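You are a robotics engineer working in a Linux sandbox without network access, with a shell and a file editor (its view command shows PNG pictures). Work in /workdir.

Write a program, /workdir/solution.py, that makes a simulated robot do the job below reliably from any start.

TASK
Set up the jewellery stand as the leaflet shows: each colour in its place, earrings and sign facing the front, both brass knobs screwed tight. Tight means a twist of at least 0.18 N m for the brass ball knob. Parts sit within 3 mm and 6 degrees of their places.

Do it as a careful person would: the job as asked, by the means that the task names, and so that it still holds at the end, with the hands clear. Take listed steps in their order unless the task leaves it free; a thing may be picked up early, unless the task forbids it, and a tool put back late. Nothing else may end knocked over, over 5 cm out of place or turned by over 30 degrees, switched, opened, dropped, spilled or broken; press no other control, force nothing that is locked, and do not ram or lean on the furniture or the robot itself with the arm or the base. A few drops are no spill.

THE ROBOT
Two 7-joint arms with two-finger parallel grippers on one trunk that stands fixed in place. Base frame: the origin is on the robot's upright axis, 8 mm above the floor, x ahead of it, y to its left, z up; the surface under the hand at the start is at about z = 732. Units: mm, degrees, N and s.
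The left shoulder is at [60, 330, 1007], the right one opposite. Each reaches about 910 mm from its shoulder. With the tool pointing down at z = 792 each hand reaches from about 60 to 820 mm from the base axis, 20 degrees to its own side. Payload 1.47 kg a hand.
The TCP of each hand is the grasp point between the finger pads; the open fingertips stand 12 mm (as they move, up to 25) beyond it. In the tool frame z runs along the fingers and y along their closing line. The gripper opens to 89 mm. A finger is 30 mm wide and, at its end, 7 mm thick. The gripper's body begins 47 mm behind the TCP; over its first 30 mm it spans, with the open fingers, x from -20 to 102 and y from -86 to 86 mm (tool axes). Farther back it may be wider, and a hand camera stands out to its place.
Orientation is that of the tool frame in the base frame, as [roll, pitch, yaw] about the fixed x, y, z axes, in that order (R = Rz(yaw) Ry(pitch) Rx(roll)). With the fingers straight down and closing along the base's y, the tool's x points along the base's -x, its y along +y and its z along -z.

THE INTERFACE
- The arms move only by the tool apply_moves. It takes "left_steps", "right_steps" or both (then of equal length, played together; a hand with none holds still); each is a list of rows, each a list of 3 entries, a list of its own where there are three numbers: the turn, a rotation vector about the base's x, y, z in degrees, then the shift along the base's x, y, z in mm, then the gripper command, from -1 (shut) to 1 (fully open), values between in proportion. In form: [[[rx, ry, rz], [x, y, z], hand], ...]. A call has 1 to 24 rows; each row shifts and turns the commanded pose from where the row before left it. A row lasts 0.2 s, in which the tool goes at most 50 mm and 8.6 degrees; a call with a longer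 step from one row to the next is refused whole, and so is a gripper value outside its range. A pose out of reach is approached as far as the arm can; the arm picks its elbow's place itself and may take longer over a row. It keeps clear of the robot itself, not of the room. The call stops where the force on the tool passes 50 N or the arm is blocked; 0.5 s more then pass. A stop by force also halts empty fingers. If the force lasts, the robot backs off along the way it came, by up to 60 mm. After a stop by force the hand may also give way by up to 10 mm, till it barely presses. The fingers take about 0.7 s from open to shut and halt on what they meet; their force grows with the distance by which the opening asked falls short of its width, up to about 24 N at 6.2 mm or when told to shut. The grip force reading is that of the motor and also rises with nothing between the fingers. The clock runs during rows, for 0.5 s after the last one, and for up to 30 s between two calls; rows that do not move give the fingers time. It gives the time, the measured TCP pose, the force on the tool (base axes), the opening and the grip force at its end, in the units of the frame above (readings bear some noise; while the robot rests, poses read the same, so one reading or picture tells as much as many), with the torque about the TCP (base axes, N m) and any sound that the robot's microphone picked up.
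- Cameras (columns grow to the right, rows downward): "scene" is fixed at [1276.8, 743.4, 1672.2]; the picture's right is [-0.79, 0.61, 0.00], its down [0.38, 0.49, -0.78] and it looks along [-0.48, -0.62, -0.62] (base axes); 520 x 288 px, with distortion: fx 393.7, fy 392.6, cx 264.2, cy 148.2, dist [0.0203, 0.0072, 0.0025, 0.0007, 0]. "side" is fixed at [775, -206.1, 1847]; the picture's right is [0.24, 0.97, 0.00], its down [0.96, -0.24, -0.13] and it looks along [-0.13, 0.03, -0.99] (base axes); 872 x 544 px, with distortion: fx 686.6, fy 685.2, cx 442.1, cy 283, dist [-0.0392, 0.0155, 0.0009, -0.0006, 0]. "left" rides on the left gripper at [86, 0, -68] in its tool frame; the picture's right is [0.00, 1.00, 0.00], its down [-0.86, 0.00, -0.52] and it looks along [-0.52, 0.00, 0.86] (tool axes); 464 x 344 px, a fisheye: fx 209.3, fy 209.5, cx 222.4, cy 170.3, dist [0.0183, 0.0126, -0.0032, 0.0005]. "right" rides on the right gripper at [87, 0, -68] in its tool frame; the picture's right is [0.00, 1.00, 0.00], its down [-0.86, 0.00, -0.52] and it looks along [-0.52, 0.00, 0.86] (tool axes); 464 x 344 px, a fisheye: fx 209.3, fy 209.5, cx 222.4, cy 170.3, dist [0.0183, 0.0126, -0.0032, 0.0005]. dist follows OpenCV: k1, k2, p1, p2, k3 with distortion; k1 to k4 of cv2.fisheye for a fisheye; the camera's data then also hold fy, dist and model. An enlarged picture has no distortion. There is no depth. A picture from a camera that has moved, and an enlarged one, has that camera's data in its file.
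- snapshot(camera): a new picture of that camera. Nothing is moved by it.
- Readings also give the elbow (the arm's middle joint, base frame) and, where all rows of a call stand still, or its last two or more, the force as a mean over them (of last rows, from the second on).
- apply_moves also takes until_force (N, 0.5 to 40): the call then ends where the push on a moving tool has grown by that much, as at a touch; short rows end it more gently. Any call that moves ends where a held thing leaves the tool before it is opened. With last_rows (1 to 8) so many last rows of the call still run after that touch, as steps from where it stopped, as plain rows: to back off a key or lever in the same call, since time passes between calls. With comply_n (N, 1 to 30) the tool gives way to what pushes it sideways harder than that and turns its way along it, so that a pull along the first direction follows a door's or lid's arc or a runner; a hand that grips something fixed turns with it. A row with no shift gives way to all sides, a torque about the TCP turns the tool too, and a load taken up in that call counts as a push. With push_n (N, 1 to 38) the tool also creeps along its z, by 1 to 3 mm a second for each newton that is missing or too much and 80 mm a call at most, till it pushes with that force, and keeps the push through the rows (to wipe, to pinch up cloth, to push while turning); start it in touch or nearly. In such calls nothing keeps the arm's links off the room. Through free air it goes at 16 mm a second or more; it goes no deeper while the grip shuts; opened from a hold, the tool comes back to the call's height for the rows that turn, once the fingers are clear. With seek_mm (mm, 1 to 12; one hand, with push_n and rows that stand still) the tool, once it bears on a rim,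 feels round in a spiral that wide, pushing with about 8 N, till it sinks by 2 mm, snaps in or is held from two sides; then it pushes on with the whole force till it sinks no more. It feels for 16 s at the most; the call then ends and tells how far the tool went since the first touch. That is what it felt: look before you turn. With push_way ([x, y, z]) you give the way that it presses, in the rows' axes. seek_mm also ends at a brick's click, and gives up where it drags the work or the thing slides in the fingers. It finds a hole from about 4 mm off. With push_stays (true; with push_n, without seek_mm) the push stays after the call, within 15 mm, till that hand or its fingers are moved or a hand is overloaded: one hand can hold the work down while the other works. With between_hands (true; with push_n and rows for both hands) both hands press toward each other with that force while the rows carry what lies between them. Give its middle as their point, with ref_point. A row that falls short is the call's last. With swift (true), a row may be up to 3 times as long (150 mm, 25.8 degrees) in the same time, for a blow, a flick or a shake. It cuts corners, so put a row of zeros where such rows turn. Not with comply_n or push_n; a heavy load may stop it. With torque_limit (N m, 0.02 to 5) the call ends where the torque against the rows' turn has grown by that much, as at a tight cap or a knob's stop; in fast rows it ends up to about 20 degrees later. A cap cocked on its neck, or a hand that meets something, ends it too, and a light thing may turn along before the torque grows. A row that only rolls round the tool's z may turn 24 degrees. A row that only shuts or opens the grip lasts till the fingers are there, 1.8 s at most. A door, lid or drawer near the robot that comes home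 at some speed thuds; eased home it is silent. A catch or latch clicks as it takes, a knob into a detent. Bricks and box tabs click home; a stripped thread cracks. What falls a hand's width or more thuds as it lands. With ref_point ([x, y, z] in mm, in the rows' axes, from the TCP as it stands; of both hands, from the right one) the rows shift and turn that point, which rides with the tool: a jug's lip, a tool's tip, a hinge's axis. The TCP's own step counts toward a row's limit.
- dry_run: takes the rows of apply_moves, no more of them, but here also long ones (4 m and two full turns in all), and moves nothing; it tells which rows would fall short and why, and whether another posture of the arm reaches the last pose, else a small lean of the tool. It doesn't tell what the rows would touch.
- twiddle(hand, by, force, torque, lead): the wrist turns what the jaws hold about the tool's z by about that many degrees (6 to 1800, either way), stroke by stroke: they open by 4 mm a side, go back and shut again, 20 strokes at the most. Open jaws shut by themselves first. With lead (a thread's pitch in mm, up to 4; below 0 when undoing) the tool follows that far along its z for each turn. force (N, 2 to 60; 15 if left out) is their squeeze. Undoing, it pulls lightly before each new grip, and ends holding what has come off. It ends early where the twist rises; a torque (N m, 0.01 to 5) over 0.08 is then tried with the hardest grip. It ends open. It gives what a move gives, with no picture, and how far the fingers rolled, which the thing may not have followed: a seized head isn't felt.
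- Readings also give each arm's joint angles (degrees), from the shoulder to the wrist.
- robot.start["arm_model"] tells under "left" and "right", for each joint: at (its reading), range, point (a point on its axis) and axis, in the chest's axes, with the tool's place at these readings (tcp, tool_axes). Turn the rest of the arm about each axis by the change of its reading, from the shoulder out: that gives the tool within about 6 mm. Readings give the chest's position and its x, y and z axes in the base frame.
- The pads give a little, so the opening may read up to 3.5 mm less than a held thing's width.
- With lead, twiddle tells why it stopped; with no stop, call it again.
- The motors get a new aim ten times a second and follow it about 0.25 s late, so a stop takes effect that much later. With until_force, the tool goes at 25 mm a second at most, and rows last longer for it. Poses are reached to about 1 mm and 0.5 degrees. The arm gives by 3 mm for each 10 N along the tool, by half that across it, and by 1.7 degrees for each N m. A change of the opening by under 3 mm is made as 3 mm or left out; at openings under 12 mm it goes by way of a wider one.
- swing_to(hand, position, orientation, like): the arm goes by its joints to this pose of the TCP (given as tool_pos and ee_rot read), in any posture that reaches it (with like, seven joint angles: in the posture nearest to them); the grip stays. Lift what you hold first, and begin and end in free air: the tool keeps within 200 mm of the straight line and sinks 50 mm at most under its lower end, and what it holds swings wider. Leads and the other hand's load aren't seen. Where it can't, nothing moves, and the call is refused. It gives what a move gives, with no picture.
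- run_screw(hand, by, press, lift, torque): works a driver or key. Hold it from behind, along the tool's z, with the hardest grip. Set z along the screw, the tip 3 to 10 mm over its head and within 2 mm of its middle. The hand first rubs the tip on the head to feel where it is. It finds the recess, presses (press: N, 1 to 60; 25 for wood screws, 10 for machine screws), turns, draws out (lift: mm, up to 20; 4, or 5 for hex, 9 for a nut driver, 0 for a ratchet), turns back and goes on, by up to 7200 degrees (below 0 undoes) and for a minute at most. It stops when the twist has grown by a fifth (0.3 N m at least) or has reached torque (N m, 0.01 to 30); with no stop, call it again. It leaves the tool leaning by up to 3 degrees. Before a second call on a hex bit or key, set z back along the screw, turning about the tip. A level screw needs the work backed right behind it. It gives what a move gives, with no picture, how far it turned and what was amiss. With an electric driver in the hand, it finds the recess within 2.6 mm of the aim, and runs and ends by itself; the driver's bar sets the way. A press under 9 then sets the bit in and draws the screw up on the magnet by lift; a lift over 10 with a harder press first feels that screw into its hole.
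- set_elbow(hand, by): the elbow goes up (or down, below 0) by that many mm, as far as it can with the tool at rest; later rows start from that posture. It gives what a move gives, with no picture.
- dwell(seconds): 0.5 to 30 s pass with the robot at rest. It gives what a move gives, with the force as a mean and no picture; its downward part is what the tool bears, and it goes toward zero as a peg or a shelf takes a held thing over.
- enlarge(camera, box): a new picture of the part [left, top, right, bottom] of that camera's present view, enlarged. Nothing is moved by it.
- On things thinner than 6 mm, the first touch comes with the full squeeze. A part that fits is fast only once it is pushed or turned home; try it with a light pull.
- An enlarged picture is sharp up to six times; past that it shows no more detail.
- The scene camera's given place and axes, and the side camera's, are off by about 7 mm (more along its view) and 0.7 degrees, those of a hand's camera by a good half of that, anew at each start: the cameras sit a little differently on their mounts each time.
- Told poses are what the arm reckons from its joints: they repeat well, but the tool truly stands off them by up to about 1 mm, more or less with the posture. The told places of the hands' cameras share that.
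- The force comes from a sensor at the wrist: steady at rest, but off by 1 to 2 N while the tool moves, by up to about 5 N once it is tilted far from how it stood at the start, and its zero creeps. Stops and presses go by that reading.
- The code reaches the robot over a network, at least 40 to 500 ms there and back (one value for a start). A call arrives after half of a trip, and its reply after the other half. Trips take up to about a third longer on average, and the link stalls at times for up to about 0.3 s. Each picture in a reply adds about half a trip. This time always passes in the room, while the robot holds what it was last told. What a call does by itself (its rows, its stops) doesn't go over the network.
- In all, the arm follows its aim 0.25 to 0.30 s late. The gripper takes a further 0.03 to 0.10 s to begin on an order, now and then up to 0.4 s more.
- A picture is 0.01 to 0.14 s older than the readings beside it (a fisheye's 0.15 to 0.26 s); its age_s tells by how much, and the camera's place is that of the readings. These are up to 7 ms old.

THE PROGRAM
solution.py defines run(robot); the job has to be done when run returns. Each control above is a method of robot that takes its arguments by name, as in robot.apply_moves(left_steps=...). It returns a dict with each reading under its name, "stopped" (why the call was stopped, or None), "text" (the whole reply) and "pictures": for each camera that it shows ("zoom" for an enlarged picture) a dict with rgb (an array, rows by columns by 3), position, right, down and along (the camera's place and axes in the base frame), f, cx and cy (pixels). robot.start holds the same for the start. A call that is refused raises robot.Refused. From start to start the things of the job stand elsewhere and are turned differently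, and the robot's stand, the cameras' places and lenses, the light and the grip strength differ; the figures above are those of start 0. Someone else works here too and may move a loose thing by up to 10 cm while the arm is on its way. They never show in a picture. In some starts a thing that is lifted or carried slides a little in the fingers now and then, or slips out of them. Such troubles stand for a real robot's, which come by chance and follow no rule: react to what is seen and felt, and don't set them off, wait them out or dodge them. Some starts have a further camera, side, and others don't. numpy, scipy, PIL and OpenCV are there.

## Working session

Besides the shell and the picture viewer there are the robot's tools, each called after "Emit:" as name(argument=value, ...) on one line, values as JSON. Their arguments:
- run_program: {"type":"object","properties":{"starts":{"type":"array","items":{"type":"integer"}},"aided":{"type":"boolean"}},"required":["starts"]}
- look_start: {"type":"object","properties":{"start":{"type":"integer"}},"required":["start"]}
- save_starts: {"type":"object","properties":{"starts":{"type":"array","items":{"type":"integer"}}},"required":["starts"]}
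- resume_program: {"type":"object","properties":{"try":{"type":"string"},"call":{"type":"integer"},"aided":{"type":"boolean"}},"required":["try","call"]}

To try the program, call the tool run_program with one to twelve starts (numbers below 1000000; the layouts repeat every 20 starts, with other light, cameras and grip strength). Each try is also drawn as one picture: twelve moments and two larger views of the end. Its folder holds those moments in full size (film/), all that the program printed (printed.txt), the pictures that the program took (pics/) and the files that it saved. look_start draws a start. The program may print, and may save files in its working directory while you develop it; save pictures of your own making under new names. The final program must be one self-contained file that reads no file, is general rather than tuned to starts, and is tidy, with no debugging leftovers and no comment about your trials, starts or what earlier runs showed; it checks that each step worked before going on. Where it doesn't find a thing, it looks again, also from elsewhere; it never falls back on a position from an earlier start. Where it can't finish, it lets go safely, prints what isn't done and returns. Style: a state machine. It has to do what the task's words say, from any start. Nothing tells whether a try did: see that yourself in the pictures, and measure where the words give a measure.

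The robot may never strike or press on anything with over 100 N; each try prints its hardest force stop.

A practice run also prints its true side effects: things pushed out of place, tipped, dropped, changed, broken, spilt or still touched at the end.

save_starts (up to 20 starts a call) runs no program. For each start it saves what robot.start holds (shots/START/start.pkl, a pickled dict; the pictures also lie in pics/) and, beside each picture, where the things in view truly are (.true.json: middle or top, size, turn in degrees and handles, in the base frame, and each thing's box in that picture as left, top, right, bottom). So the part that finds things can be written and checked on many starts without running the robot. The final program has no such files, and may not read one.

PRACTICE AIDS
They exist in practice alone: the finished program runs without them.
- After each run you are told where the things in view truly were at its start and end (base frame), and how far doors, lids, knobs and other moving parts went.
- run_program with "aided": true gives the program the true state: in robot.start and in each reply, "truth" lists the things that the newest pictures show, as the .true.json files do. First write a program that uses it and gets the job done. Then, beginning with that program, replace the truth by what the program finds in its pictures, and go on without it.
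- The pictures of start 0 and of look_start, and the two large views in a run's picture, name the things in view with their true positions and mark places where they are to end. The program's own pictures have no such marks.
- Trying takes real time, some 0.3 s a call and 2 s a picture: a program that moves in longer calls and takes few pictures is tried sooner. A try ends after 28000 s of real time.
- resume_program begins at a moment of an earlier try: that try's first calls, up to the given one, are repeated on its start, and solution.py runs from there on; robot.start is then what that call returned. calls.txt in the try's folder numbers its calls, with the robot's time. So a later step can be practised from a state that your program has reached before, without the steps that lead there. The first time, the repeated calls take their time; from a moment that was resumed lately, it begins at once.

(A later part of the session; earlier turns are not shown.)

```bash
cd /workdir && cat src/35_scene.py src/40_arm.py src/45_hand.py
```

```text
# ---------------------------------------------------------------------------
# The scene: where things are, and how they are found in pictures
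# ---------------------------------------------------------------------------

SURE, LIKELY, FAINT = 0.6, 0.45, 0.3


@dataclass(eq=False)
class Thing:
    kind: str
    colour: str
    pose: np.ndarray = None

    @property
    def shape(self):
        return SHAPES[self.kind]

    @property
    def middle(self):
        return apply(self.pose, self.shape.middle)

    def __str__(self):
        return f"{self.colour} {self.kind}"


def centred(shape, orientation, point):
    """The pose with that orientation that has the shape's middle at the point."""
    return shift(*(point - apply(orientation, shape.middle))) @ orientation


@functools.lru_cache(maxsize=None)
def attitudes(kind, leaning):
    """The orientations in which to look for a part: those in which it rests, or all that there are."""
    def round_trip(period, step):
        return np.linspace(0, period, max(1, round(period / step)), endpoint=False)

    if leaning:
        return [turn(yaw * Z) @ turn(tilt * Y) @ turn(spin * Z) for tilt in range(10, 180, 20)
                for yaw in round_trip(360, 20 / np.sin(np.radians(tilt))) for spin in round_trip(SYMMETRY[kind], 22)]
    step = np.clip(np.degrees(4 / SHAPES[kind].radius), 4, 20)
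    return [turn(yaw * Z) @ turn(tilt * Y) for tilt, period in RESTS[kind] for yaw in round_trip(period, step)]


class Scene:
    def __init__(self):
        self.table = NOMINAL_TABLE
        self.fixed = {kind: Thing(kind, "grey" if "tray" in kind else "cream") for kind in (*BOARDS, "leaflet")}
        self.plinth, self.leaflet = self.fixed["plinth"], self.fixed["leaflet"]
        self.boards = [self.fixed[kind] for kind in BOARDS]
        kinds = {"post": ["gold"] * 2, "bridge": ["walnut"], "knob": ["gold"] * 2, "cone": ["grey"] * 3,
                 **LEAFLET_COLOURS, "sign": ["black"]}
        self.parts = [Thing(kind, colour) for kind, colours in kinds.items() for colour in colours]

    def known(self, *but):
        return [t for t in (*self.fixed.values(), *self.parts) if t.pose is not None and t not in but]

    def solids(self, *but):
        return [(thing.shape, thing.pose) for thing in self.known(*but)]

    def without(self, *parts):
        scene = copy.copy(self)
        scene.parts = [part for part in self.parts if part not in parts]
        return scene

    @property
    def row(self):
        """The plinth's frame, turned round if need be so that its x points away from the robot."""
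        return self.plinth.pose @ turn(180 * Z * (self.plinth.pose[0, 0] < 0))

    def places(self, kind):
        """The poses in which the stand holds parts of a kind."""
        return [self.plinth.pose @ shift(*place) for place in PLACES[kind]]

    def is_built_in(self, part):
        return part.pose is not None and any(norm((place - part.pose)[:3, 3]) < 7 for place in self.places(part.kind))

    def borne(self, kind, place):
        """Whether the part that bears a place on the stand is there already."""
        return FITS[kind][0] == "plinth" or any(
            part.kind == FITS[kind][0] and self.is_built_in(part)
            and part.shape.distance(apply(inverse(part.pose), place[None, :3, 3]))[0] < 7 for part in self.parts)

    def tray_of(self, kind):
        return self.fixed["frame tray" if kind in ("post", "bridge", "knob", "cone") else "jewellery tray"]

    def tray_seats(self, kind):
        """The poses in which their tray holds parts of a kind."""
        return [self.tray_of(kind).pose @ shift(*place) for place in TRAY_SEATS.get(kind, ())]

    def seats(self, kind):
        """All the poses in which a tray or the stand can hold a part. A card also fits into the sign's slot."""
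        return self.tray_seats(kind) + self.places(kind) + self.places("sign") * (kind == "card")

    def seat_of(self, kind, pose):
        """The seat in which a part with this pose sits, or None."""
        return next((seat for seat in self.seats(kind) if norm((seat - pose)[:3, 3]) < 6), None)

    def ground(self, points):
        """The height of the table, tray or plinth under each point."""
        heights = np.full(len(points), self.table)
        for board in self.known(self.leaflet, *self.parts):
            local = apply(inverse(board.pose), points)
            for corners in board.shape.corners:
                over = ((local > corners.min(0)) & (local < corners.max(0)))[:, :2].all(1)
                heights[over] = board.pose[2, 3] + corners[:, 2].max()
        return heights

    def board_under(self, pose):
        return next((board for board in self.boards
                     if (np.abs(apply(inverse(board.pose), pose[:3, 3])) < board.shape.half_size)[:2].all()), None)

    def gap_below(self, shape, pose):
        points = apply(pose, np.vstack([shape.cloud, shape.points]))
        return float((points[:, 2] - self.ground(points)).min())

    def landings(self, shape, orientation, picture, ray):
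        """The poses along a line of sight in which a shape touches the table, a tray or the plinth."""
        lowest = self.table - apply(centred(shape, orientation, np.zeros(3)), shape.cloud)[:, 2].min()
        poses = [centred(shape, orientation, picture.at_height(ray, lowest + level))
                 for level in np.arange(0, PLINTH_TOP + 1, 2)]
        return [pose for pose in poses if abs(self.gap_below(shape, pose)) < 1.5] or poses[:1]

    def tidied(self, thing, pose):
        """The plainest of the poses that look the same: flat on the ground if nearly so, a round part's y level."""
        shape = thing.shape
        if thing.kind in ("ring", "bridge") and pose[2, 2] < 0:
            pose = pose @ turn(180 * Y, shape.middle)
        if tilt_of(pose) < 60 / shape.radius and thing.kind in STANDING:
            pose = turn(swing(pose[:3, 2], Z), apply(pose, shape.middle)) @ pose
        seat = self.seat_of(thing.kind, pose)
        height = self.gap_below(shape, pose) if seat is None else (pose - seat)[2, 3]
        if abs(height) < 2.4:
            pose = shift(z=-height) @ pose
        if SYMMETRY[thing.kind]:
            return pose
        board = min(self.boards, key=lambda b: b.shape.distance(apply(inverse(b.pose), pose[None, :3, 3]))[0])
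        level = np.cross(Z, pose[:3, 2]) if tilt_of(pose) > 8 else board.pose[:3, 1]
        return pose @ turn((heading(level @ pose[:3, :3]) - 90) * Z)

    def rate(self, thing, pose, pictures):
        """How well the pictures bear out that a thing has this pose (0 to 1)."""
        solids = self.solids(thing)
        scores, weights = np.transpose([likeness(p, thing.shape, thing.colour, pose, solids) for p in pictures])
        return float(scores @ weights / max(weights.sum(), 0.5))

    def overlaps(self, thing, pose):
        points = apply(pose, thing.shape.middle + 0.8 * (thing.shape.points - thing.shape.middle))
        return any((shape.distance(apply(inverse(place), points)) < 0).mean() > 0.3
                   for shape, place in self.solids(thing, *self.boards))

    def find_fixed(self, thing, pictures, middle, reach, yaws):
        """Look for the plinth, a tray or the leaflet. Returns how well the best pose is borne out, and that pose."""
        shape, guesses = thing.shape, []
        middle = np.array([*middle[:2], self.table + shape.middle[2]])
        for picture in pictures:
            finder = Finder(picture, middle, reach + shape.radius, 4.0)
            slid = [(*finder.slide(shape, thing.colour, centred(shape, turn(yaw * Z), middle), reach), yaw)
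                    for yaw in yaws]
            guesses += [centred(shape, turn(yaw * Z), picture.at_height(ray, middle[2]))
                        for _, ray, yaw in sorted(slid, key=lambda entry: -entry[0])[:2]]
        solids, rise = self.solids(thing), 20 if thing is self.plinth else 2
        poses = [fit(pictures, shape, guess, solids, 16, rise) for guess in guesses]
        if thing is self.plinth:
            poses += [pose @ turn(180 * Z) for pose in poses]

        def support(pose):
            scores, counts = np.transpose([edge_support(p, shape, fit([p], shape, pose, solids, 4, 10, 1), solids)
                                           for p in pictures])
            return float(scores @ counts / max(counts.sum(), 120))

        return max(((support(pose), pose) for pose in poses), key=lambda entry: entry[0])

    def find_leaflet(self, pictures):
        """Look for the leaflet, which stands between the robot and the plinth."""
        shape = self.leaflet.shape

        def support(pose, slack):
            scores, counts = np.transpose([edge_support(picture, shape, pose, [], slack) for picture in pictures])
            return float(scores @ counts / max(counts.sum(), 60))

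        guesses = [self.row @ shift(x, y) @ turn(yaw * Z) for x in range(-230, -110, 20)
                   for y in range(-120, 121, 30) for yaw in (-8, 0, 8)]
        guesses.sort(key=lambda pose: -support(pose, 8))
        poses = [fit(pictures, shape, guess, [], 16, 0.1) for guess in guesses[:8]]
        return max(((support(pose, 2), pose) for pose in poses), key=lambda entry: entry[0])

    def guesses(self, thing, picture, middle, reach, orientations, spots):
        """Scores and rough poses of a loose part that a picture may show within reach mm of a point."""
        shape, found = thing.shape, []
        middle, near = np.array([*middle[:2], self.table + TRAY_TOP]), max(18.0, 0.8 * shape.radius)
        finder = Finder(picture, middle, reach + shape.radius, max(1.0, shape.radius / 60),
                        self.solids(thing, *self.boards))
        for pixel in finder.spots(thing.colour, near, spots):
            point = picture.at_height(finder.view.ray(pixel), middle[2] + 5)
            slid = [(*finder.slide(shape, thing.colour, centred(shape, o, point), near), o) for o in orientations]
            slid.sort(key=lambda entry: -entry[0])
            least = 0.8 * slid[0][0]
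            for _ in range(3):
                found += slid[:1]
                slid = [entry for entry in slid if entry[0] > least and angle(entry[2][:3, 2], found[-1][2][:3, 2]) > 35]
        found.sort(key=lambda entry: -entry[0])
        distinct = [(score, ray, o) for rank, (score, ray, o) in enumerate(found)
                    if not any(angle(ray, other) < 0.7 and angle(o[:3, 2], p[:3, 2]) < 10 for _, other, p in found[:rank])]
        return [(score, pose) for score, ray, orientation in distinct[:8]
                for pose in self.landings(shape, orientation, picture, ray)]

    def best_of(self, thing, poses, pictures):
        rated = [(self.rate(thing, pose, pictures), pose) for pose in poses if not self.overlaps(thing, pose)]
        return max(rated, key=lambda entry: entry[0], default=(0.0, None))

    def find_in(self, thing, pictures, seat):
        """Look for a part in a seat, in which it has some play. Returns the best rating and its pose."""
        guesses = [seat] + [shift(z=5) @ seat] * (thing.kind == "knob")
        if thing.kind in SLOTTED:
            guesses = [seat @ turn(lean * Y, 5 * Z) for lean in np.linspace(-SLOT_PLAY, SLOT_PLAY, 7)]
            guesses += [seat @ shift(0, 2 * side, 5.7) @ turn(12 * side * X) for side in (1, -1)]
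        return self.best_of(thing, [fit(pictures, thing.shape, guess, self.solids(thing), near, 0.7, 1.5, 3.0)
                                    for guess in guesses for near in (1.6, 4)], pictures)

    def refind(self, thing, picture):
        """Rate a part where it was just seen, and correct its pose, though not along the line of sight."""
        spin, tilt = 3 if SYMMETRY[thing.kind] else 0.01, 0.3 if thing.kind in SLOTTED else 0.01
        pose = fit([picture], thing.shape, thing.pose, self.solids(thing), 2.5, 0.01, tilt, spin)
        sight = unit(picture.eye - thing.middle)
        along = (apply(pose, thing.shape.middle) - thing.middle) @ sight
        return self.rate(thing, pose, [picture]), shift(*-along * sight[:2]) @ pose

    def find_seated(self, thing, pictures, middle, reach):
        """Look for a part in the seats near a point. Returns the best rating and its pose."""
        return max((self.find_in(thing, pictures, seat) for seat in self.seats(thing.kind)
                    if norm((seat[:3, 3] - middle)[:2]) < reach and not self.overlaps(thing, seat)),
                   key=lambda entry: entry[0], default=(0.0, None))

    def turned_round(self, thing, pictures):
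        """Whether the pictures show a card or the sign facing the other way than its pose says."""
        rating = self.rate(thing, thing.pose, pictures)
        return SYMMETRY[thing.kind] == 360 and self.rate(thing, thing.pose @ turn(180 * Z), pictures) > 1.12 * rating

    def find_loose(self, thing, pictures, middle, reach, leaning=False):
        """Look for a part that rests, or leans on something, near a point. Returns the best rating and its pose."""
        spots, solids = 3 if leaning else 70 if thing.colour in ("grey", "black") else 8, self.solids(thing)
        guesses = [guess for picture in pictures
                   for guess in self.guesses(thing, picture, middle, reach, attitudes(thing.kind, leaning), spots)]
        guesses = [pose for _, pose in sorted(guesses, key=lambda entry: -entry[0])]
        level = [fit(pictures, thing.shape, pose, solids, 2.5, 0.7, 1.0) for pose in guesses[:12] if not leaning]
        tilted = [fit(pictures, thing.shape, pose, solids, 4, 3.0, 12.0) for pose in guesses[:12 if leaning else 3]]
        return self.best_of(thing, level + tilted, pictures)

    def find(self, thing, pictures, middle, reach):
        """Look for a part within reach mm of a point, in the likelier poses first. Returns a rating and the pose."""
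        best = self.find_seated(thing, pictures, middle, reach)
        for leaning, enough in ((False, LIKELY), (True, SURE)):
            if best[0] > enough:
                break
            score, pose = self.find_loose(thing, pictures, middle, reach, leaning)
            if score > best[0] + 0.04 * leaning:
                best = score, pose
        return best

    def room(self, shape, pose, *but, most=12.0):
        """The gap between a shape and the table and the things on it, measured up to most mm."""
        gap = min(most, apply(pose, shape.cloud)[:, 2].min() - self.table)
        for thing in self.known(*but):
            doubt = 4.0 * (thing is self.leaflet)
            if gap > -1:
                gap = gap_between((shape, pose), (thing.shape, thing.pose), gap + doubt) - doubt
        return gap

    def in_the_way(self, part, poses):
        """The other parts that a part would touch in any of these poses, except those that it is built onto."""
        return [other for other in self.known(part, *self.fixed.values())
                if (other.kind == part.kind or not self.is_built_in(other))
                and any(gap_between((part.shape, pose), (other.shape, other.pose), 3) < 3 for pose in poses)]
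< truncated lines 274-441 >
...ount, radius) for *_, radius, count in links])
# ---------------------------------------------------------------------------
# The hands: moving, gripping and looking
# ---------------------------------------------------------------------------

ROWS_PER_CALL, SETTLING_ROWS = 24, 3
HIGH = 1130.0


class Setback(Exception):
    """A step has not worked out; the job goes on from a fresh look."""


def pointing_down(point, azimuth, lean=0.0):
    """A tool pose with the camera's side toward the azimuth, and the fingers leaning that way."""
    return shift(*point) @ turn(azimuth * Z) @ turn(-lean * Y) @ turn(180 * X)


def straight(start, end, step=30.0):
    """The poses on a straight line, without the first, at most step mm apart."""
    count = int(max(norm(end[:3, 3] - start[:3, 3]) / step, norm(turn_between(start, end)) / 6)) + 1
    return [blend(start, end, share) for share in np.arange(1, count + 1) / count]


class Link:
    """The robot, with its latest readings."""

    def __init__(self, robot):
        self.robot, self.readings = robot, dict(robot.start)

    def call(self, name, **arguments):
        try:
            reply = getattr(self.robot, name)(**arguments)
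        except self.robot.Refused as refusal:
            raise Setback(f"{name} was refused: {refusal}") from refusal
        self.readings.update(reply)
        return reply


class Hand:
    def __init__(self, link, scene, side):
        self.link, self.scene, self.side, self.sign = link, scene, side, 1 if side == "left" else -1
        self.arm, self.camera = Arm(link.readings, side), None
        shot = link.readings["pictures"].get(side) or link.call("snapshot", camera=side)["pictures"][side]
        self.camera = Camera(shot, self.tool)
        self.rest = pointing_down([400, 600 * self.sign, HIGH - 60], 30 * self.sign, 5)
        self.other = None
        self.aim, self.command = self.tool, 1.0
        self.held, self.grip, self.width = None, None, 0.0

    def reading(self, name):
        return np.array(self.link.readings[f"{self.side}_{name}"], float)

    @property
    def tool(self):
        pose = shift(*self.reading("tool_pos") + (self.camera.bias if self.camera else 0))
        pose[:3, :3] = Rotation.from_euler("xyz", self.reading("ee_rot"), degrees=True).as_matrix()
        return pose

    @property
    def opening(self):
        return float(np.clip(self.reading("grip_width"), 0, OPEN))

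    @property
    def weight(self):
        return -self.reading("force")[2]

    def call(self, name, **arguments):
        reply = self.link.call(name, **arguments)
        if self.held:
            self.held.pose = self.tool @ self.grip
        if name not in ("snapshot", "enlarge"):
            self.aim = self.tool
        return reply

    def move(self, path, **options):
        """Go through a list of poses, one in each row. Returns why the robot stopped short, or None."""
        rows = [[turn_between(a, b).tolist(), (b - a)[:3, 3].tolist(), self.command]
                for a, b in zip([self.aim, *path], path)]
        for first in range(0, len(rows), ROWS_PER_CALL):
            steps = {f"{self.side}_steps": rows[first:first + ROWS_PER_CALL]}
            stopped = self.call("apply_moves", **steps, **options)["stopped"]
            if self.held and (self.opening < 0.4 * self.width or "left the tool" in (stopped or "")):
                lost, self.held = self.held, None
                lost.pose = shift(z=-self.scene.gap_below(lost.shape, lost.pose)) @ lost.pose
                raise Setback(f"the {lost} has slipped out of the fingers")
            if stopped:
                return stopped
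        if "push_n" not in options and norm((path[-1] - self.tool)[:3, 3]) < 2:
            self.aim = blend(path[-1], self.tool, 0.5)  # The joints stick a little, so a reading is only half believed.
        return None

    def go(self, path):
        """Move through free air."""
        stopped = self.move(path)
        if stopped:
            raise Setback(f"the {self.side} arm was stopped: {stopped}")

    def lower_to(self, tool):
        """Come straight down to a pose, feeling for anything in the way. Returns the height that is left."""
        top = max(0, (self.aim - tool)[2, 3])
        heights = [z for z in (*range(302, 13, -8), 8, 4, 1.5, 0, 0) if z <= top]
        self.move(straight(self.aim, shift(z=heights[0]) @ tool) + [shift(z=z) @ tool for z in heights[1:]], until_force=5)
        return (self.tool - tool)[2, 3]

    def descend(self, tool):
        if self.lower_to(tool) > 2:
            raise Setback("the fingers have met something on their way down")

    def twist(self, axis_point):
        """The torque (N m) with which the fingers turn something clockwise about an upright axis."""
        return self.reading("wrist_torque")[2] + np.cross(self.tool[:3, 3] - axis_point, self.reading("force"))[2] / 1000

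    def press(self, depth, force):
        """Sink by about a depth until the tool bears down with a force, giving way to the sides."""
        self.move([self.aim] * min(ROWS_PER_CALL, int(8 + depth / 2.5)), push_n=force, push_way=[0, 0, -1], comply_n=1)

    def slide(self, path, force):
        """Go along a level path while bearing down with a force."""
        self.move(path, push_n=force, push_way=[0, 0, -1])

    def rise(self, height):
        start = self.aim
        self.go([shift(z=min(z, height)) @ start for z in (2, 6, *np.arange(14, height + 12 * SETTLING_ROWS, 12))])

    def open(self, width):
        """Bring the fingers to an opening; whatever they hold is let go."""
        command = float(np.clip(2 * width / OPEN - 1, -1, 1))
        if abs(command - self.command) > 0.02:
            self.command, self.held = command, None
            self.go([self.aim] * 2)

    def shut(self, width):
        """Shut the fingers. Returns whether they have met something of about that width."""
        self.open(0)
        return max(0.3 * width, width - 4) < self.opening < width + 4

    def pinch(self, part, width):
        """Take hold of a part. Returns whether that has worked."""
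        if self.shut(width):
            grip = inverse(self.tool) @ part.pose
            self.held, self.width = part, self.opening
            self.grip = shift(y=-apply(grip, part.shape.middle * Z)[1]) @ grip
        return self.held is not None

    def regrip(self, picture):
        """Measure how the held part sits in the fingers. Returns whether it has slid."""
        part, tool, solids = self.held, self.tool, self.scene.solids(self.held)

        def fitted(tilt, reach, spreads):
            def pose_of(values):
                return tool @ shift(*values[:3]) @ turn(values[3:] + tilt * Y, 15 * Z) @ self.grip

            return pose_of(adjust([(picture, part.shape, pose_of, solids)], spreads, reach))

        def evidence(pose):
            """Only edges that run across the picture speak for a slide, and a long slide needs more of them."""
            matches, normals = edge_matches(picture, part.shape, pose, solids)
            way = norm(apply(pose, part.shape.cloud) - apply(snug, part.shape.cloud)).max()
            belief = np.interp(way, [0, 1.5, 30], [1, 0.75, 0.35])
            return belief * matches.sum() / max(len(matches), 1) * (matches @ normals[:, 1] ** 2)

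        snug = fitted(0, 2.5, [0.3, 0.3, 0.3, 1, 0.15, 1])
        slid = [fitted(tilt, reach, [6, 1, 6, 1, 8, 1]) for tilt in both_ways((8, 16, 26)) for reach in (4, 10)]
        pose = max([snug, *slid], key=evidence)
        moved = norm(apply(pose, part.shape.middle) - part.middle) > 3 or angle(pose[:3, 2], part.pose[:3, 2]) > 4
        part.pose, self.grip = pose, inverse(tool) @ pose
        return moved

    def withdraw(self):
        """Set down whatever the hand holds, let go, and rise clear."""
        if self.held:
            self.lower_to(shift(z=-max(0, self.scene.gap_below(self.held.shape, self.held.pose))) @ self.aim)
        if self.command < -0.9 and self.opening > 1:
            self.open(self.opening + 12)
        self.held = None
        if self.room(self.tool, self.opening) < 10:
            self.rise(HOVER)

    def room(self, tool, opening):
        """The gap between the scene and the hand, with what it holds, at a pose."""
        gap = self.scene.room(hand_shape(round(opening)), tool, self.held)
        return min(gap, self.scene.room(self.held.shape, tool @ self.grip, self.held)) if self.held else gap

    def sweep_room(self, tool, *openings):
        """The same, at its least, while the fingers go from one opening to another."""
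        return min(self.room(tool, opening) for opening in np.linspace(*openings, 5))

    def hover(self, tool, opening):
        """Set the fingers, where they can sweep nothing along, and go to above a pose."""
        height = next(z for z in itertools.count(0, 15) if self.sweep_room(shift(z=z) @ self.tool, self.opening, opening) > 3)
        if height:
            self.rise(height)
        self.open(opening)
        self.travel(shift(z=HOVER) @ tool)

    def passable(self, path, caution):
        """Whether the arm can follow a path and keeps clear of the scene, the more so the greater the caution."""
        postures = self.arm.follow(self.reading("joint angles"), path)
        if postures is None:
            return False
        middles, radii = self.arm.balls(np.vstack([self.reading("joint angles"), postures]))
        gaps = self.scene.room_for_balls(middles, radii, self.held)
        if gaps.min() < min(5.0, gaps[0] - 1):
            return False
        poses = [self.tool, *path]
        ends = [(pose[:3, 3], self.room(pose, self.opening)) for pose in (poses[0], poses[-1])]
        for pose in (pose for a, b in zip(poses, path) for pose in straight(a, b, 14.0)):
            needed = min(9 * caution, *(gap - 1 + 0.15 * caution ** 2 * norm(pose[:3, 3] - end) for end, gap in ends))
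            if self.room(pose, self.opening) < needed:
                return False
        return True

    def routes(self, goal):
        """Paths to a pose, the lowest first: straight up, across as the joints go, and straight down."""
        start = self.tool
        if norm((goal - start)[:3, 3]) < 80 and norm(turn_between(start, goal)) < 25:
            yield straight(start, goal)
        for level in min(start[2, 3], goal[2, 3]) + np.array([0, 20, 45, 75, 110, 150, 200, 260, 330]):
            tops = []
            for end in (start, goal):
                inward = unit((self.arm.shoulder - end[:3, 3]) * [1, 1, 0])
                options = [shift(*(by * inward + max(0, level - end[2, 3]) * Z)) @ end for by in (0, 10, 25, 50, 100, 170)]
                postures, strains = self.arm.postures(options)
                tops.append(postures[np.argmax(strains < np.inf)])
            across = self.arm.forward(np.linspace(*tops, 200))[0]
            length = np.cumsum([max(norm((b - a)[:3, 3]) / (32 if self.held else 42), norm(turn_between(a, b)) / 6.5)
                                for a, b in zip(across, across[1:])])
            steps = np.flatnonzero(np.diff(np.floor(length), prepend=0))
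            yield straight(start, across[0]) + list(across[steps]) + [across[-1]] + straight(across[-1], goal)

    def try_travel(self, goal):
        """Go to a pose if there is a clear path to it. Returns whether there was one."""
        if goal is not self.rest:
            self.other.park()
        for _ in range(2):
            for caution, path in itertools.product((1.0, 0.3), self.routes(goal)):
                if self.passable(path, caution):
                    self.go(path + [goal] * SETTLING_ROWS)
                    return True
            self.call("set_elbow", hand=self.side, by=150)
        return False

    def travel(self, goal):
        if not self.try_travel(goal):
            raise Setback(f"the {self.side} arm finds no clear way")

    def park(self):
        if norm((self.rest - self.tool)[:3, 3]) > 30:
            self.travel(self.rest)

    def unfold(self):
        """From any posture: rise above everything on the table, and swing to the place of rest."""
        self.move(straight(self.tool, shift(z=max(0, HIGH - self.tool[2, 3])) @ self.tool))
        above = shift(z=HIGH - self.rest[2, 3]) @ self.rest
        self.call("swing_to", hand=self.side, position=above[:3, 3].tolist(),
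                  orientation=Rotation.from_matrix(above[:3, :3]).as_euler("xyz", degrees=True).tolist(),
                  like=self.arm.postures(above)[0][0].tolist())

    def snapshot(self):
        return Picture(self.call("snapshot", camera=self.side)["pictures"][self.side], self.camera, self.opening)

    def zoom(self, point, radius):
        """An enlarged picture of what lies within a radius of a point."""
        wide, seen = self.camera.wide, apply(inverse(self.tool @ self.camera.mount), point)
        half = np.clip(wide.shot["f"] * np.arctan(radius / norm(seen)), 24, 0.4 * wide.size.min())
        middle = np.clip(wide.lens(seen), half, wide.size - half)
        reply = self.call("enlarge", camera=self.side, box=[*(middle - half).tolist(), *(middle + half).tolist()])
        return Picture(reply["pictures"]["zoom"], self.camera, self.opening)

    def viewpoints(self, point, distance, earlier, part):
        """Poses from which the camera sees a point from another side than the earlier pictures, the best first."""
        azimuth = heading(point - self.arm.shoulder)
        sides = np.array([turn(bearing * Z)[:3, :3] @ turn(slant * Y)[:3, 2]
                          for slant in (8, 20, 32, 45) for bearing in range(0, 360, 30)])
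        targets = point + np.vstack([circle(8, 6, 6), [[0, 0, 6]]])
        tools, costs = [], []
        for side in sides:
            eye = point + distance * side
            hidden = np.any([shape.hides(apply(inverse(pose), targets), apply(inverse(pose), eye))
                             for shape, pose in self.scene.solids(part)], axis=0).mean()
            cost = (8 * hidden + abs(angle(side, Z) - 24) / 15
                    + sum(max(0, 32 - angle(side, picture.eye - point)) / 5 for picture in earlier))
            for twist, lean in itertools.product((-70, -35, 0, 35, 70), (0, 15, 30, 45)):
                tool = pointing_down(eye, azimuth + twist, lean) @ shift(*-self.camera.mount[:3, 3])
                off_centre = angle((tool @ self.camera.mount)[:3, :3] @ [0, -0.15, 1], -side)
                if off_centre < 24:
                    tools.append(tool)
                    costs.append(cost + (off_centre / 18) ** 2 + norm(turn_between(self.tool, tool)) / 150)
        postures, strains = self.arm.postures(tools)
        costs = np.where(self.scene.room_for_balls(*self.arm.balls(postures)) > 25, costs + strains, np.inf)
        for index in np.argsort(costs)[:np.isfinite(costs).sum()]:
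            if tools[index][2, 3] > self.scene.table + 90 and self.sweep_room(tools[index], 0, OPEN) >= 12:
                yield tools[index]
```

```bash
cd /workdir && sed -n 125,214p src/20_kit.py && sed -n 1,70p src/30_pictures.py
```

```text
def pad_shape():
    shape = Shape(2.0).box((-19.9, 19.9), (-19.9, 19.9), (0, 15.7)).rim(3.8, 18.8)
    shape.piece(np.vstack([circle(10.5, 15.7, 8), circle(9, 17.5, 8)]))
    for middle in circle(8.55, 19.5, 4):
        shape.ball(middle, 2.15)
    return shape.trimmed((-5, 0, 5), (-4, 4), [17.6])


def sign_shape():
    shape = plate_shape(3, 58, 52).loop([[1.5, -26, 17], [1.5, 26, 17], [1.5, 26, 49], [1.5, -26, 49]])
    return shape.trimmed([1.5], (-22, 0, 22), (20, 32, 46))


def frame_tray_shape():
    shape = Shape(2.5).box((-100, 100), (-150, 150), (0, TRAY_TOP), spacing=6.0)
    for y in TRAY_CONE_YS:
        shape.rim(4.6, TRAY_TOP, POST_X, y)
    for y in TRAY_POST_YS:
        shape.oblong(POST_X, y, TRAY_TOP, 16.5, 16.5)
    for y in (-90, 90):
        shape.box((35, 89), (y - 5, y + 5), (TRAY_TOP, RAIL_TOP), edges=False)
    return shape


def jewellery_tray_shape():
    shape = Shape(4.0).box((-110, 110), (-135, 135), (0, TRAY_TOP), spacing=6.0)
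    for y in TRAY_SLOT_YS:
        shape.oblong(TRAY_SLOT_X, y, TRAY_TOP, 3.4, 54.4)
    return shape


SHAPES = {
    "plinth": plinth_shape(),
    "leaflet": leaflet_shape(),
    "frame tray": frame_tray_shape(),
    "jewellery tray": jewellery_tray_shape(),
    "post": Shape(1.2).box((-6.9, 6.9), (-6.9, 6.9), (0, POST_SHOULDER), spacing=2.5)
                      .lathe((3, POST_SHOULDER), (3, POST_HEIGHT)),
    "bridge": bridge_shape(),
    "knob": knob_shape(),
    "cone": Shape(1.5).lathe((12.5, PEG), (12.5, COLLAR_TOP)).lathe((8.25, COLLAR_TOP), (3, 53))
                      .lathe((3.8, 0.5), (3.8, PEG)),
    "ring": ring_shape(),
    "card": card_shape(),
    "pad": pad_shape(),
    "sign": sign_shape(),
}
BOARDS = ("plinth", "frame tray", "jewellery tray")

# The turn about its own z after which a part looks the same; 0 for round parts.
SYMMETRY = {"post": 90, "bridge": 180, "knob": 0, "cone": 0, "ring": 0, "card": 360, "pad": 90, "sign": 360}

# The ways in which a loose part rests: its tilt about its own y, and the turn after which that looks the same.
RESTS = {
    "post": ((0, 90), (90, 360)),
    "bridge": ((0, 180), (90, 180)),
    "knob": ((0, 0), (90, 360), (112, 360)),
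    "cone": ((0, 0), (106, 360)),
    "ring": ((0, 0), (90, 180)),
    "card": ((-90, 360), (101, 360), (78, 360)),
    "pad": ((0, 90), (90, 360), (180, 90)),
    "sign": ((-90, 360), (90, 360)),
}
STANDING, SLOTTED = ("knob", "ring", "pad"), ("card", "sign")
SLOT_PLAY = 6.0  # The angle by which a card or the sign can lean in its slot.

# Where the plinth and the trays hold parts: the board, and the place in its frame.
BRIDGE_TOP = POST_FLOOR + POST_SHOULDER + BRIDGE_THICKNESS
PLACES = {
    "post": [(POST_X, y, POST_FLOOR) for y in POST_YS],
    "bridge": [(POST_X, 0, POST_FLOOR + POST_SHOULDER)],
    "knob": [(POST_X, y, BRIDGE_TOP) for y in POST_YS],
    "cone": [(POST_X, y, BRIDGE_TOP - PEG) for y in CONE_YS],
    "ring": [(POST_X, y, BRIDGE_TOP - PEG + COLLAR_TOP) for y in CONE_YS],
    "card": [(SLOT_X, y, SLOT_FLOOR) for y in SLOT_YS],
    "pad": [(FRONT_X, y, POCKET_FLOOR) for y in POCKET_YS],
    "sign": [(FRONT_X, SIGN_Y, SLOT_FLOOR)],
}
# What each part is set on or into, how far above its place it begins to engage, and from where on it counts as home.
FITS = {"post": ("plinth", 14, 4), "bridge": ("plinth", 21, 4), "knob": ("post", 9, 6.3), "cone": ("bridge", PEG, 3.5),
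        "ring": ("cone", 33, 6), "card": ("plinth", 13, 6), "pad": ("plinth", 5, 2.5), "sign": ("plinth", 13, 6)}
TRAY_SEATS = {
    "post": [(POST_X, y, TRAY_POST_FLOOR) for y in TRAY_POST_YS],
    "bridge": [(62, 0, RAIL_TOP)],
    "cone": [(POST_X, y, TRAY_TOP - PEG) for y in TRAY_CONE_YS + TRAY_POST_YS],
    "card": [(TRAY_SLOT_X, y, TRAY_SLOT_FLOOR) for y in TRAY_SLOT_YS],
    "sign": [(-12, 86, TRAY_SLOT_FLOOR)],
}
# ---------------------------------------------------------------------------
# Pictures, and fitting shapes to their edges
# ---------------------------------------------------------------------------


def told_pose(shot):
    pose = shift(*shot["position"])
    pose[:3, :3] = Rotation.from_matrix(np.c_[shot["right"], shot["down"], shot["along"]]).as_matrix()
    return pose


class Camera:
    """A hand camera: its place on the tool as told and as measured, its arm's bias, its colour cast and its lens."""

    def __init__(self, shot, tool):
        self.told = inverse(tool) @ told_pose(shot)
        self.mount, self.bias = self.told.copy(), np.zeros(3)
        self.gains = np.ones(3, np.float32)
        self.wide = Picture(shot, self)


class Picture:
    """A picture of a hand camera. Blockers are the (shape, pose) pairs of whatever may stand in its view."""

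    def __init__(self, shot, camera, opening=OPEN):
        self.camera, self.opening, self.aim = camera, opening, np.eye(4)
        self.told_tool = told_pose(shot) @ inverse(camera.told)
        self.develop(shot)

    def develop(self, shot):
        self.shot, self.tints = shot, {}
        self.rgb = cv2.GaussianBlur(np.asarray(shot["rgb"], np.float32), (0, 0), 0.7)
        self.size = np.array(self.rgb.shape[1::-1])
        self.slopes = [cv2.Sobel(self.rgb, -1, dx, 1 - dx, scale=1 / 8) for dx in (1, 0)]
        lit = (self.rgb.min(2) > 8) & (self.rgb.max(2) < 250)
        self.grain = max(0.3, float(np.median(norm(self.slopes[0])[lit])) if lit.any() else 0)

    @property
    def tool(self):
        return shift(*self.camera.bias) @ self.told_tool

    @property
    def pose(self):
        return self.tool @ self.camera.mount @ self.aim

    @property
    def eye(self):
        return self.pose[:3, 3]

    def lens(self, points):
        """Pixels of points given in the camera's frame."""
        shot = self.shot
        if shot.get("model") == "fisheye":
            off_axis = np.maximum(norm(points[..., :2]), 1e-9)
            theta = np.arctan2(off_axis, points[..., 2])
            scale = theta * np.polyval([*shot["dist"][::-1], 1], np.minimum(theta, 1.6) ** 2) / off_axis
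        else:
            scale = 1 / np.maximum(points[..., 2], 1.0)
        return points[..., :2] * scale[..., None] * [shot["f"], shot.get("fy", shot["f"])] + [shot["cx"], shot["cy"]]

    def project(self, points):
        return self.lens(apply(inverse(self.pose), points))

    def covers(self, pixels, border=3):
        inside = ((pixels >= border) & (pixels <= self.size - 1 - border)).all(-1)
        if self.shot.get("model") == "fisheye":
            inside &= norm(pixels - [self.shot["cx"], self.shot["cy"]]) < 1.08 * self.shot["f"]
        return inside

    def ray(self, pixel):
```

```bash
cd /workdir && sed -n 272,347p src/35_scene.py; cat src/40_arm.py
```

```text
                if (other.kind == part.kind or not self.is_built_in(other))
                and any(gap_between((part.shape, pose), (other.shape, other.pose), 3) < 3 for pose in poses)]

    def overshadowed(self):
        """The low parts beside the plinth, which the finished frame would make hard to reach."""
        return [part for part in self.known(*self.fixed.values()) if not self.board_under(part.pose)
                and apply(part.pose, part.shape.cloud)[:, 2].max() < self.table + PLINTH_TOP + 1
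                and gap_between((part.shape, part.pose), (self.plinth.shape, self.plinth.pose), 45) < 45]

    def room_for_balls(self, middles, radii, *but):
        """The same for each of several sets of balls."""
        points = middles.reshape(-1, 3)
        gaps = [points[:, 2] - self.table] + [
            thing.shape.distance(apply(inverse(thing.pose), points)) if thing.shape.radius > 50
            else norm(points - thing.middle) - thing.shape.radius for thing in self.known(*but)]
        return (np.min(gaps, axis=0).reshape(middles.shape[:2]) - radii).min(1)

    def anchor(self, board, pictures, *but):
        """Measure a board afresh and shift what lies on it along. Returns that shift, or None if the board is gone."""
        solids, rise = self.solids(board), 1 if board is self.plinth else 0.01
        guess = shift(z=self.table - board.pose[2, 3]) @ board.pose

        def supports(pose):
            return [edge_support(picture, board.shape, pose, solids)[0] for picture in pictures]

        pose = max((fit(pictures, board.shape, guess, solids, reach, rise, spin=2) for reach in (1.6, 6)),
                   key=lambda pose: sum(supports(pose)))
        if max(supports(pose)) < LIKELY:
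            return None
        change = pose @ inverse(board.pose)
        load = [part for part in self.known(*self.fixed.values(), *but) if self.board_under(part.pose) is board]
        for thing in (board, *load):
            thing.pose = change @ thing.pose
        return change

    def true_place(self, kind, place, pictures):
        """A place on the stand, corrected for the play of the part that bears it."""
        bearer = FITS[kind][0]
        if bearer == "plinth":
            return place
        drawn = min(self.places(bearer), key=lambda pose: norm((pose - place)[:3, 3]))
        solids = self.solids(*(part for part in self.parts if part.kind == bearer))
        return fit(pictures, SHAPES[bearer], drawn, solids, 1.6, 0.01, spin=0.5) @ inverse(drawn) @ place

    def calibrate(self, cameras, views, finger_views):
        """Measure how the cameras sit on the hands and how far the arms disagree, together with the plinth's place."""
        def unpack(values):
            """The change of the plinth's pose, and for each camera those of its mount and its bias."""
            return shift(*values[:3]) @ turn(values[3] * Z, self.plinth.middle), {
                camera: (shift(*own[:3]) @ turn(own[3:6]), own[6:]) for camera, own in zip(cameras, values[4:].reshape(2, 9))}

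        def as_seen(view, values):
            """Where the plinth or the fingers would have to be to look the same without these changes."""
            change, of_cameras = unpack(values)
            (nudge, bias), eye = of_cameras[view.camera], view.pose
            pose = view.tool if view in finger_views else shift(*-bias) @ change @ self.plinth.pose
            return eye @ inverse(eye @ nudge) @ pose

        sights = [(view, self.plinth.shape, functools.partial(as_seen, view), self.solids(self.plinth)) for view in views]
        sights += [(view, finger_shape(view.opening), functools.partial(as_seen, view), None) for view in finger_views]
        for reach in (6, 1.6):
            change, of_cameras = unpack(adjust(sights, [10, 10, 10, 2, *np.repeat([4, 0.6, 1] * 2, 3)], reach))
            for camera, (nudge, bias) in of_cameras.items():
                camera.mount, camera.bias = camera.mount @ nudge, camera.bias + bias
            self.plinth.pose = change @ self.plinth.pose
        self.table = self.plinth.pose[2, 3]
        for tray in self.boards[1:]:
            tray.pose[2, 3] = self.table
            tray.pose = fit(views, tray.shape, tray.pose, self.solids(tray), 10, 0.01)

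    def balance_colours(self, picture):
        """Take the camera's colour cast from the nearer tray, which is plain grey."""
        tray = min(self.boards[1:], key=lambda board: norm(board.middle - picture.eye))
        points = apply(tray.pose, list(itertools.product(range(-90, 91, 10), range(-120, 121, 10), [TRAY_TOP])))
        grey = np.maximum(np.median(sample(picture.rgb, picture.project(points)[None])[0], axis=0), 1)
        picture.camera.gains = np.float32(grey[1] / grey)
# ---------------------------------------------------------------------------
# The arms: where they reach, and how much room they need
# ---------------------------------------------------------------------------

EASY_POSTURE = np.array([0.0, 30, 0, 100, 0, 60, 0])
LONGEST_STRETCH = 641.0


class Arm:
    """The kinematics of an arm. Its methods take and give whole stacks of postures and poses."""

    def __init__(self, start, side):
        model, chest = start["arm_model"][side], shift(*start["chest position"])
        chest[:3, :3] = np.transpose(start["chest axes"])
        self.at, self.range = np.array(model["at"]), np.array(model["range"])
        self.points, self.axes = apply(chest, model["point"]), unit(model["axis"] @ chest[:3, :3].T)
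        self.tool = shift(*apply(chest, model["tcp"]))
        self.tool[:3, :3] = Rotation.from_matrix(chest[:3, :3] @ np.transpose(model["tool_axes"])).as_matrix()
        self.shoulder = self.points[1]
        self.crosses = [np.cross(np.eye(3), axis) for axis in self.axes]

    def forward(self, joints):
        """The tool's poses, and a point and the direction of each joint's axis."""
        angles = np.radians(joints - self.at)[..., None, None]
        rotation, offset, points, axes = np.tile(np.eye(3), (len(joints), 1, 1)), 0, [], []
        for i, cross in enumerate(self.crosses):
            points.append(rotation @ self.points[i] + offset)
            axes.append(rotation @ self.axes[i])
            step = np.sin(angles[:, i]) * cross + (1 - np.cos(angles[:, i])) * (cross @ cross)
            rotation = rotation + rotation @ step
            offset = points[-1] - rotation @ self.points[i]
        tools = np.tile(np.eye(4), (len(joints), 1, 1))
        tools[:, :3, :3], tools[:, :3, 3] = rotation, offset
        return tools @ self.tool, np.stack(points, 1), np.stack(axes, 1)

    def approach(self, joints, tools, rounds, moving=np.ones(7)):
        """The postures that come nearest to the poses by the least motion, and by how far they miss them."""
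        for _ in range(rounds + 1):
            reached, points, axes = self.forward(joints)
            turns = Rotation.from_matrix(tools[:, :3, :3] @ reached[:, :3, :3].transpose(0, 2, 1)).as_rotvec()
            errors = np.c_[(tools - reached)[:, :3, 3] / 1000, turns]
            slopes = np.dstack([np.cross(axes, reached[:, None, :3, 3] - points) / 1000, axes]) * moving[:, None]
            pull = np.linalg.solve(slopes.transpose(0, 2, 1) @ slopes + 2e-5 * np.eye(6), errors[..., None])
            steps = np.degrees(slopes @ pull)[..., 0]
            steps *= np.minimum(1, 25 / np.maximum(np.abs(steps).max(1, keepdims=True), 1e-9))
            joints = np.clip(joints + steps, self.range[:, 0] + 6, self.range[:, 1] - 6)
            joints[:, 3] = np.minimum(joints[:, 3], 152)
        return joints, norm(errors * [1000, 1000, 1000, 200, 200, 200])

    def postures(self, tools, any_wrist=False):
        """Postures with the elbow up for these poses, and the strain of each: infinite if it is out of reach."""
        tools = np.reshape(tools, (-1, 4, 4))
        joints = np.tile(EASY_POSTURE, (len(tools), 1))
        out = tools[:, :3, 3] - 247 * tools[:, :3, 2] - self.shoulder
        joints[:, 0] = np.degrees(np.arctan2(out[:, 1], out[:, 0])) * np.sign(self.axes[0, 2])
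        easy, _, axes = self.forward(joints)
        relative = easy[:, :3, :3].transpose(0, 2, 1) @ tools[:, :3, :3]
        roll = np.arctan2(relative[:, 1, 0] - relative[:, 0, 1], relative[:, 0, 0] + relative[:, 1, 1])
        joints[:, 6] = np.degrees(roll) * np.sign((axes[:, 6] * easy[:, :3, 2]).sum(1))
        joints, missed = self.approach(joints, tools, 9, np.arange(7) != 2)
        stretch = norm(self.forward(joints)[1][:, 4] - self.shoulder)
        strain = ((np.maximum(stretch - 600, 0) / 30) ** 2 + (joints[:, 6] / 130) ** 2 + (joints[:, 4] / 70) ** 4
                  + (np.maximum(30 - joints[:, 5], 0) / 15) ** 2)
        easy_wrist = (joints[:, 5] > 8) & (np.abs(joints[:, [4, 6]]) < [100, 160]).all(1)
        strain[~easy_wrist] = 10 if any_wrist else np.inf
        return joints, np.where((missed < 0.5) & (stretch < LONGEST_STRETCH), strain, np.inf)

    def follow(self, joints, path):
        """The postures that the arm takes along a path of poses, or None if it cannot keep to it."""
        postures = [np.array([joints], float)]
        for tool in path:
            posture, missed = self.approach(postures[-1], tool[None], 2)
            if missed[0] > 1.5:
                return None
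            postures.append(posture)
        return np.vstack(postures[1:])

    def balls(self, joints):
        """The middles of balls that cover the arm down to the gripper, for each posture, and their radii."""
        tools, points, axes = self.forward(np.reshape(joints, (-1, 7)))
        shoulder, upper, elbow, wrist = points[:, 1:5].transpose(1, 0, 2)
        back = unit(axes[:, 4] * ((elbow - wrist) * axes[:, 4]).sum(1, keepdims=True))
        elbow_out, wrist_out = (axes[:, i] * np.sign(self.shoulder[1]) for i in (3, 5))
        sag = 4 * unit(elbow - wrist - 342 * back)
        flange, crown = (tools[:, :3, 3] - behind * tools[:, :3, 2] for behind in (170, 290))
        links = [(shoulder, upper, 48, 12), (elbow - 30 * elbow_out, elbow + 80 * elbow_out, 46, 6),
                 (elbow + 55 * elbow_out, wrist + 200 * back + sag, 42, 9),
                 (elbow + 80 * elbow_out, wrist + 260 * back + 75 * elbow_out, 44, 5),
                 (wrist + 260 * back + sag, wrist + 130 * back + sag, 44, 7), (wrist + 110 * back + sag, wrist, 42, 6),
                 (wrist + 130 * back + 25 * wrist_out, wrist + 30 * back + 70 * wrist_out, 40, 6),
                 (wrist - 20 * wrist_out, wrist + 72 * wrist_out, 41, 5), (crown, flange, 46, 6),
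                 (wrist, flange, 44, 5)]
        middles = np.concatenate([np.linspace(a, b, count, axis=1) for a, b, _, count in links], axis=1)
        return middles, np.concatenate([np.full(count, radius) for *_, radius, count in links])
```

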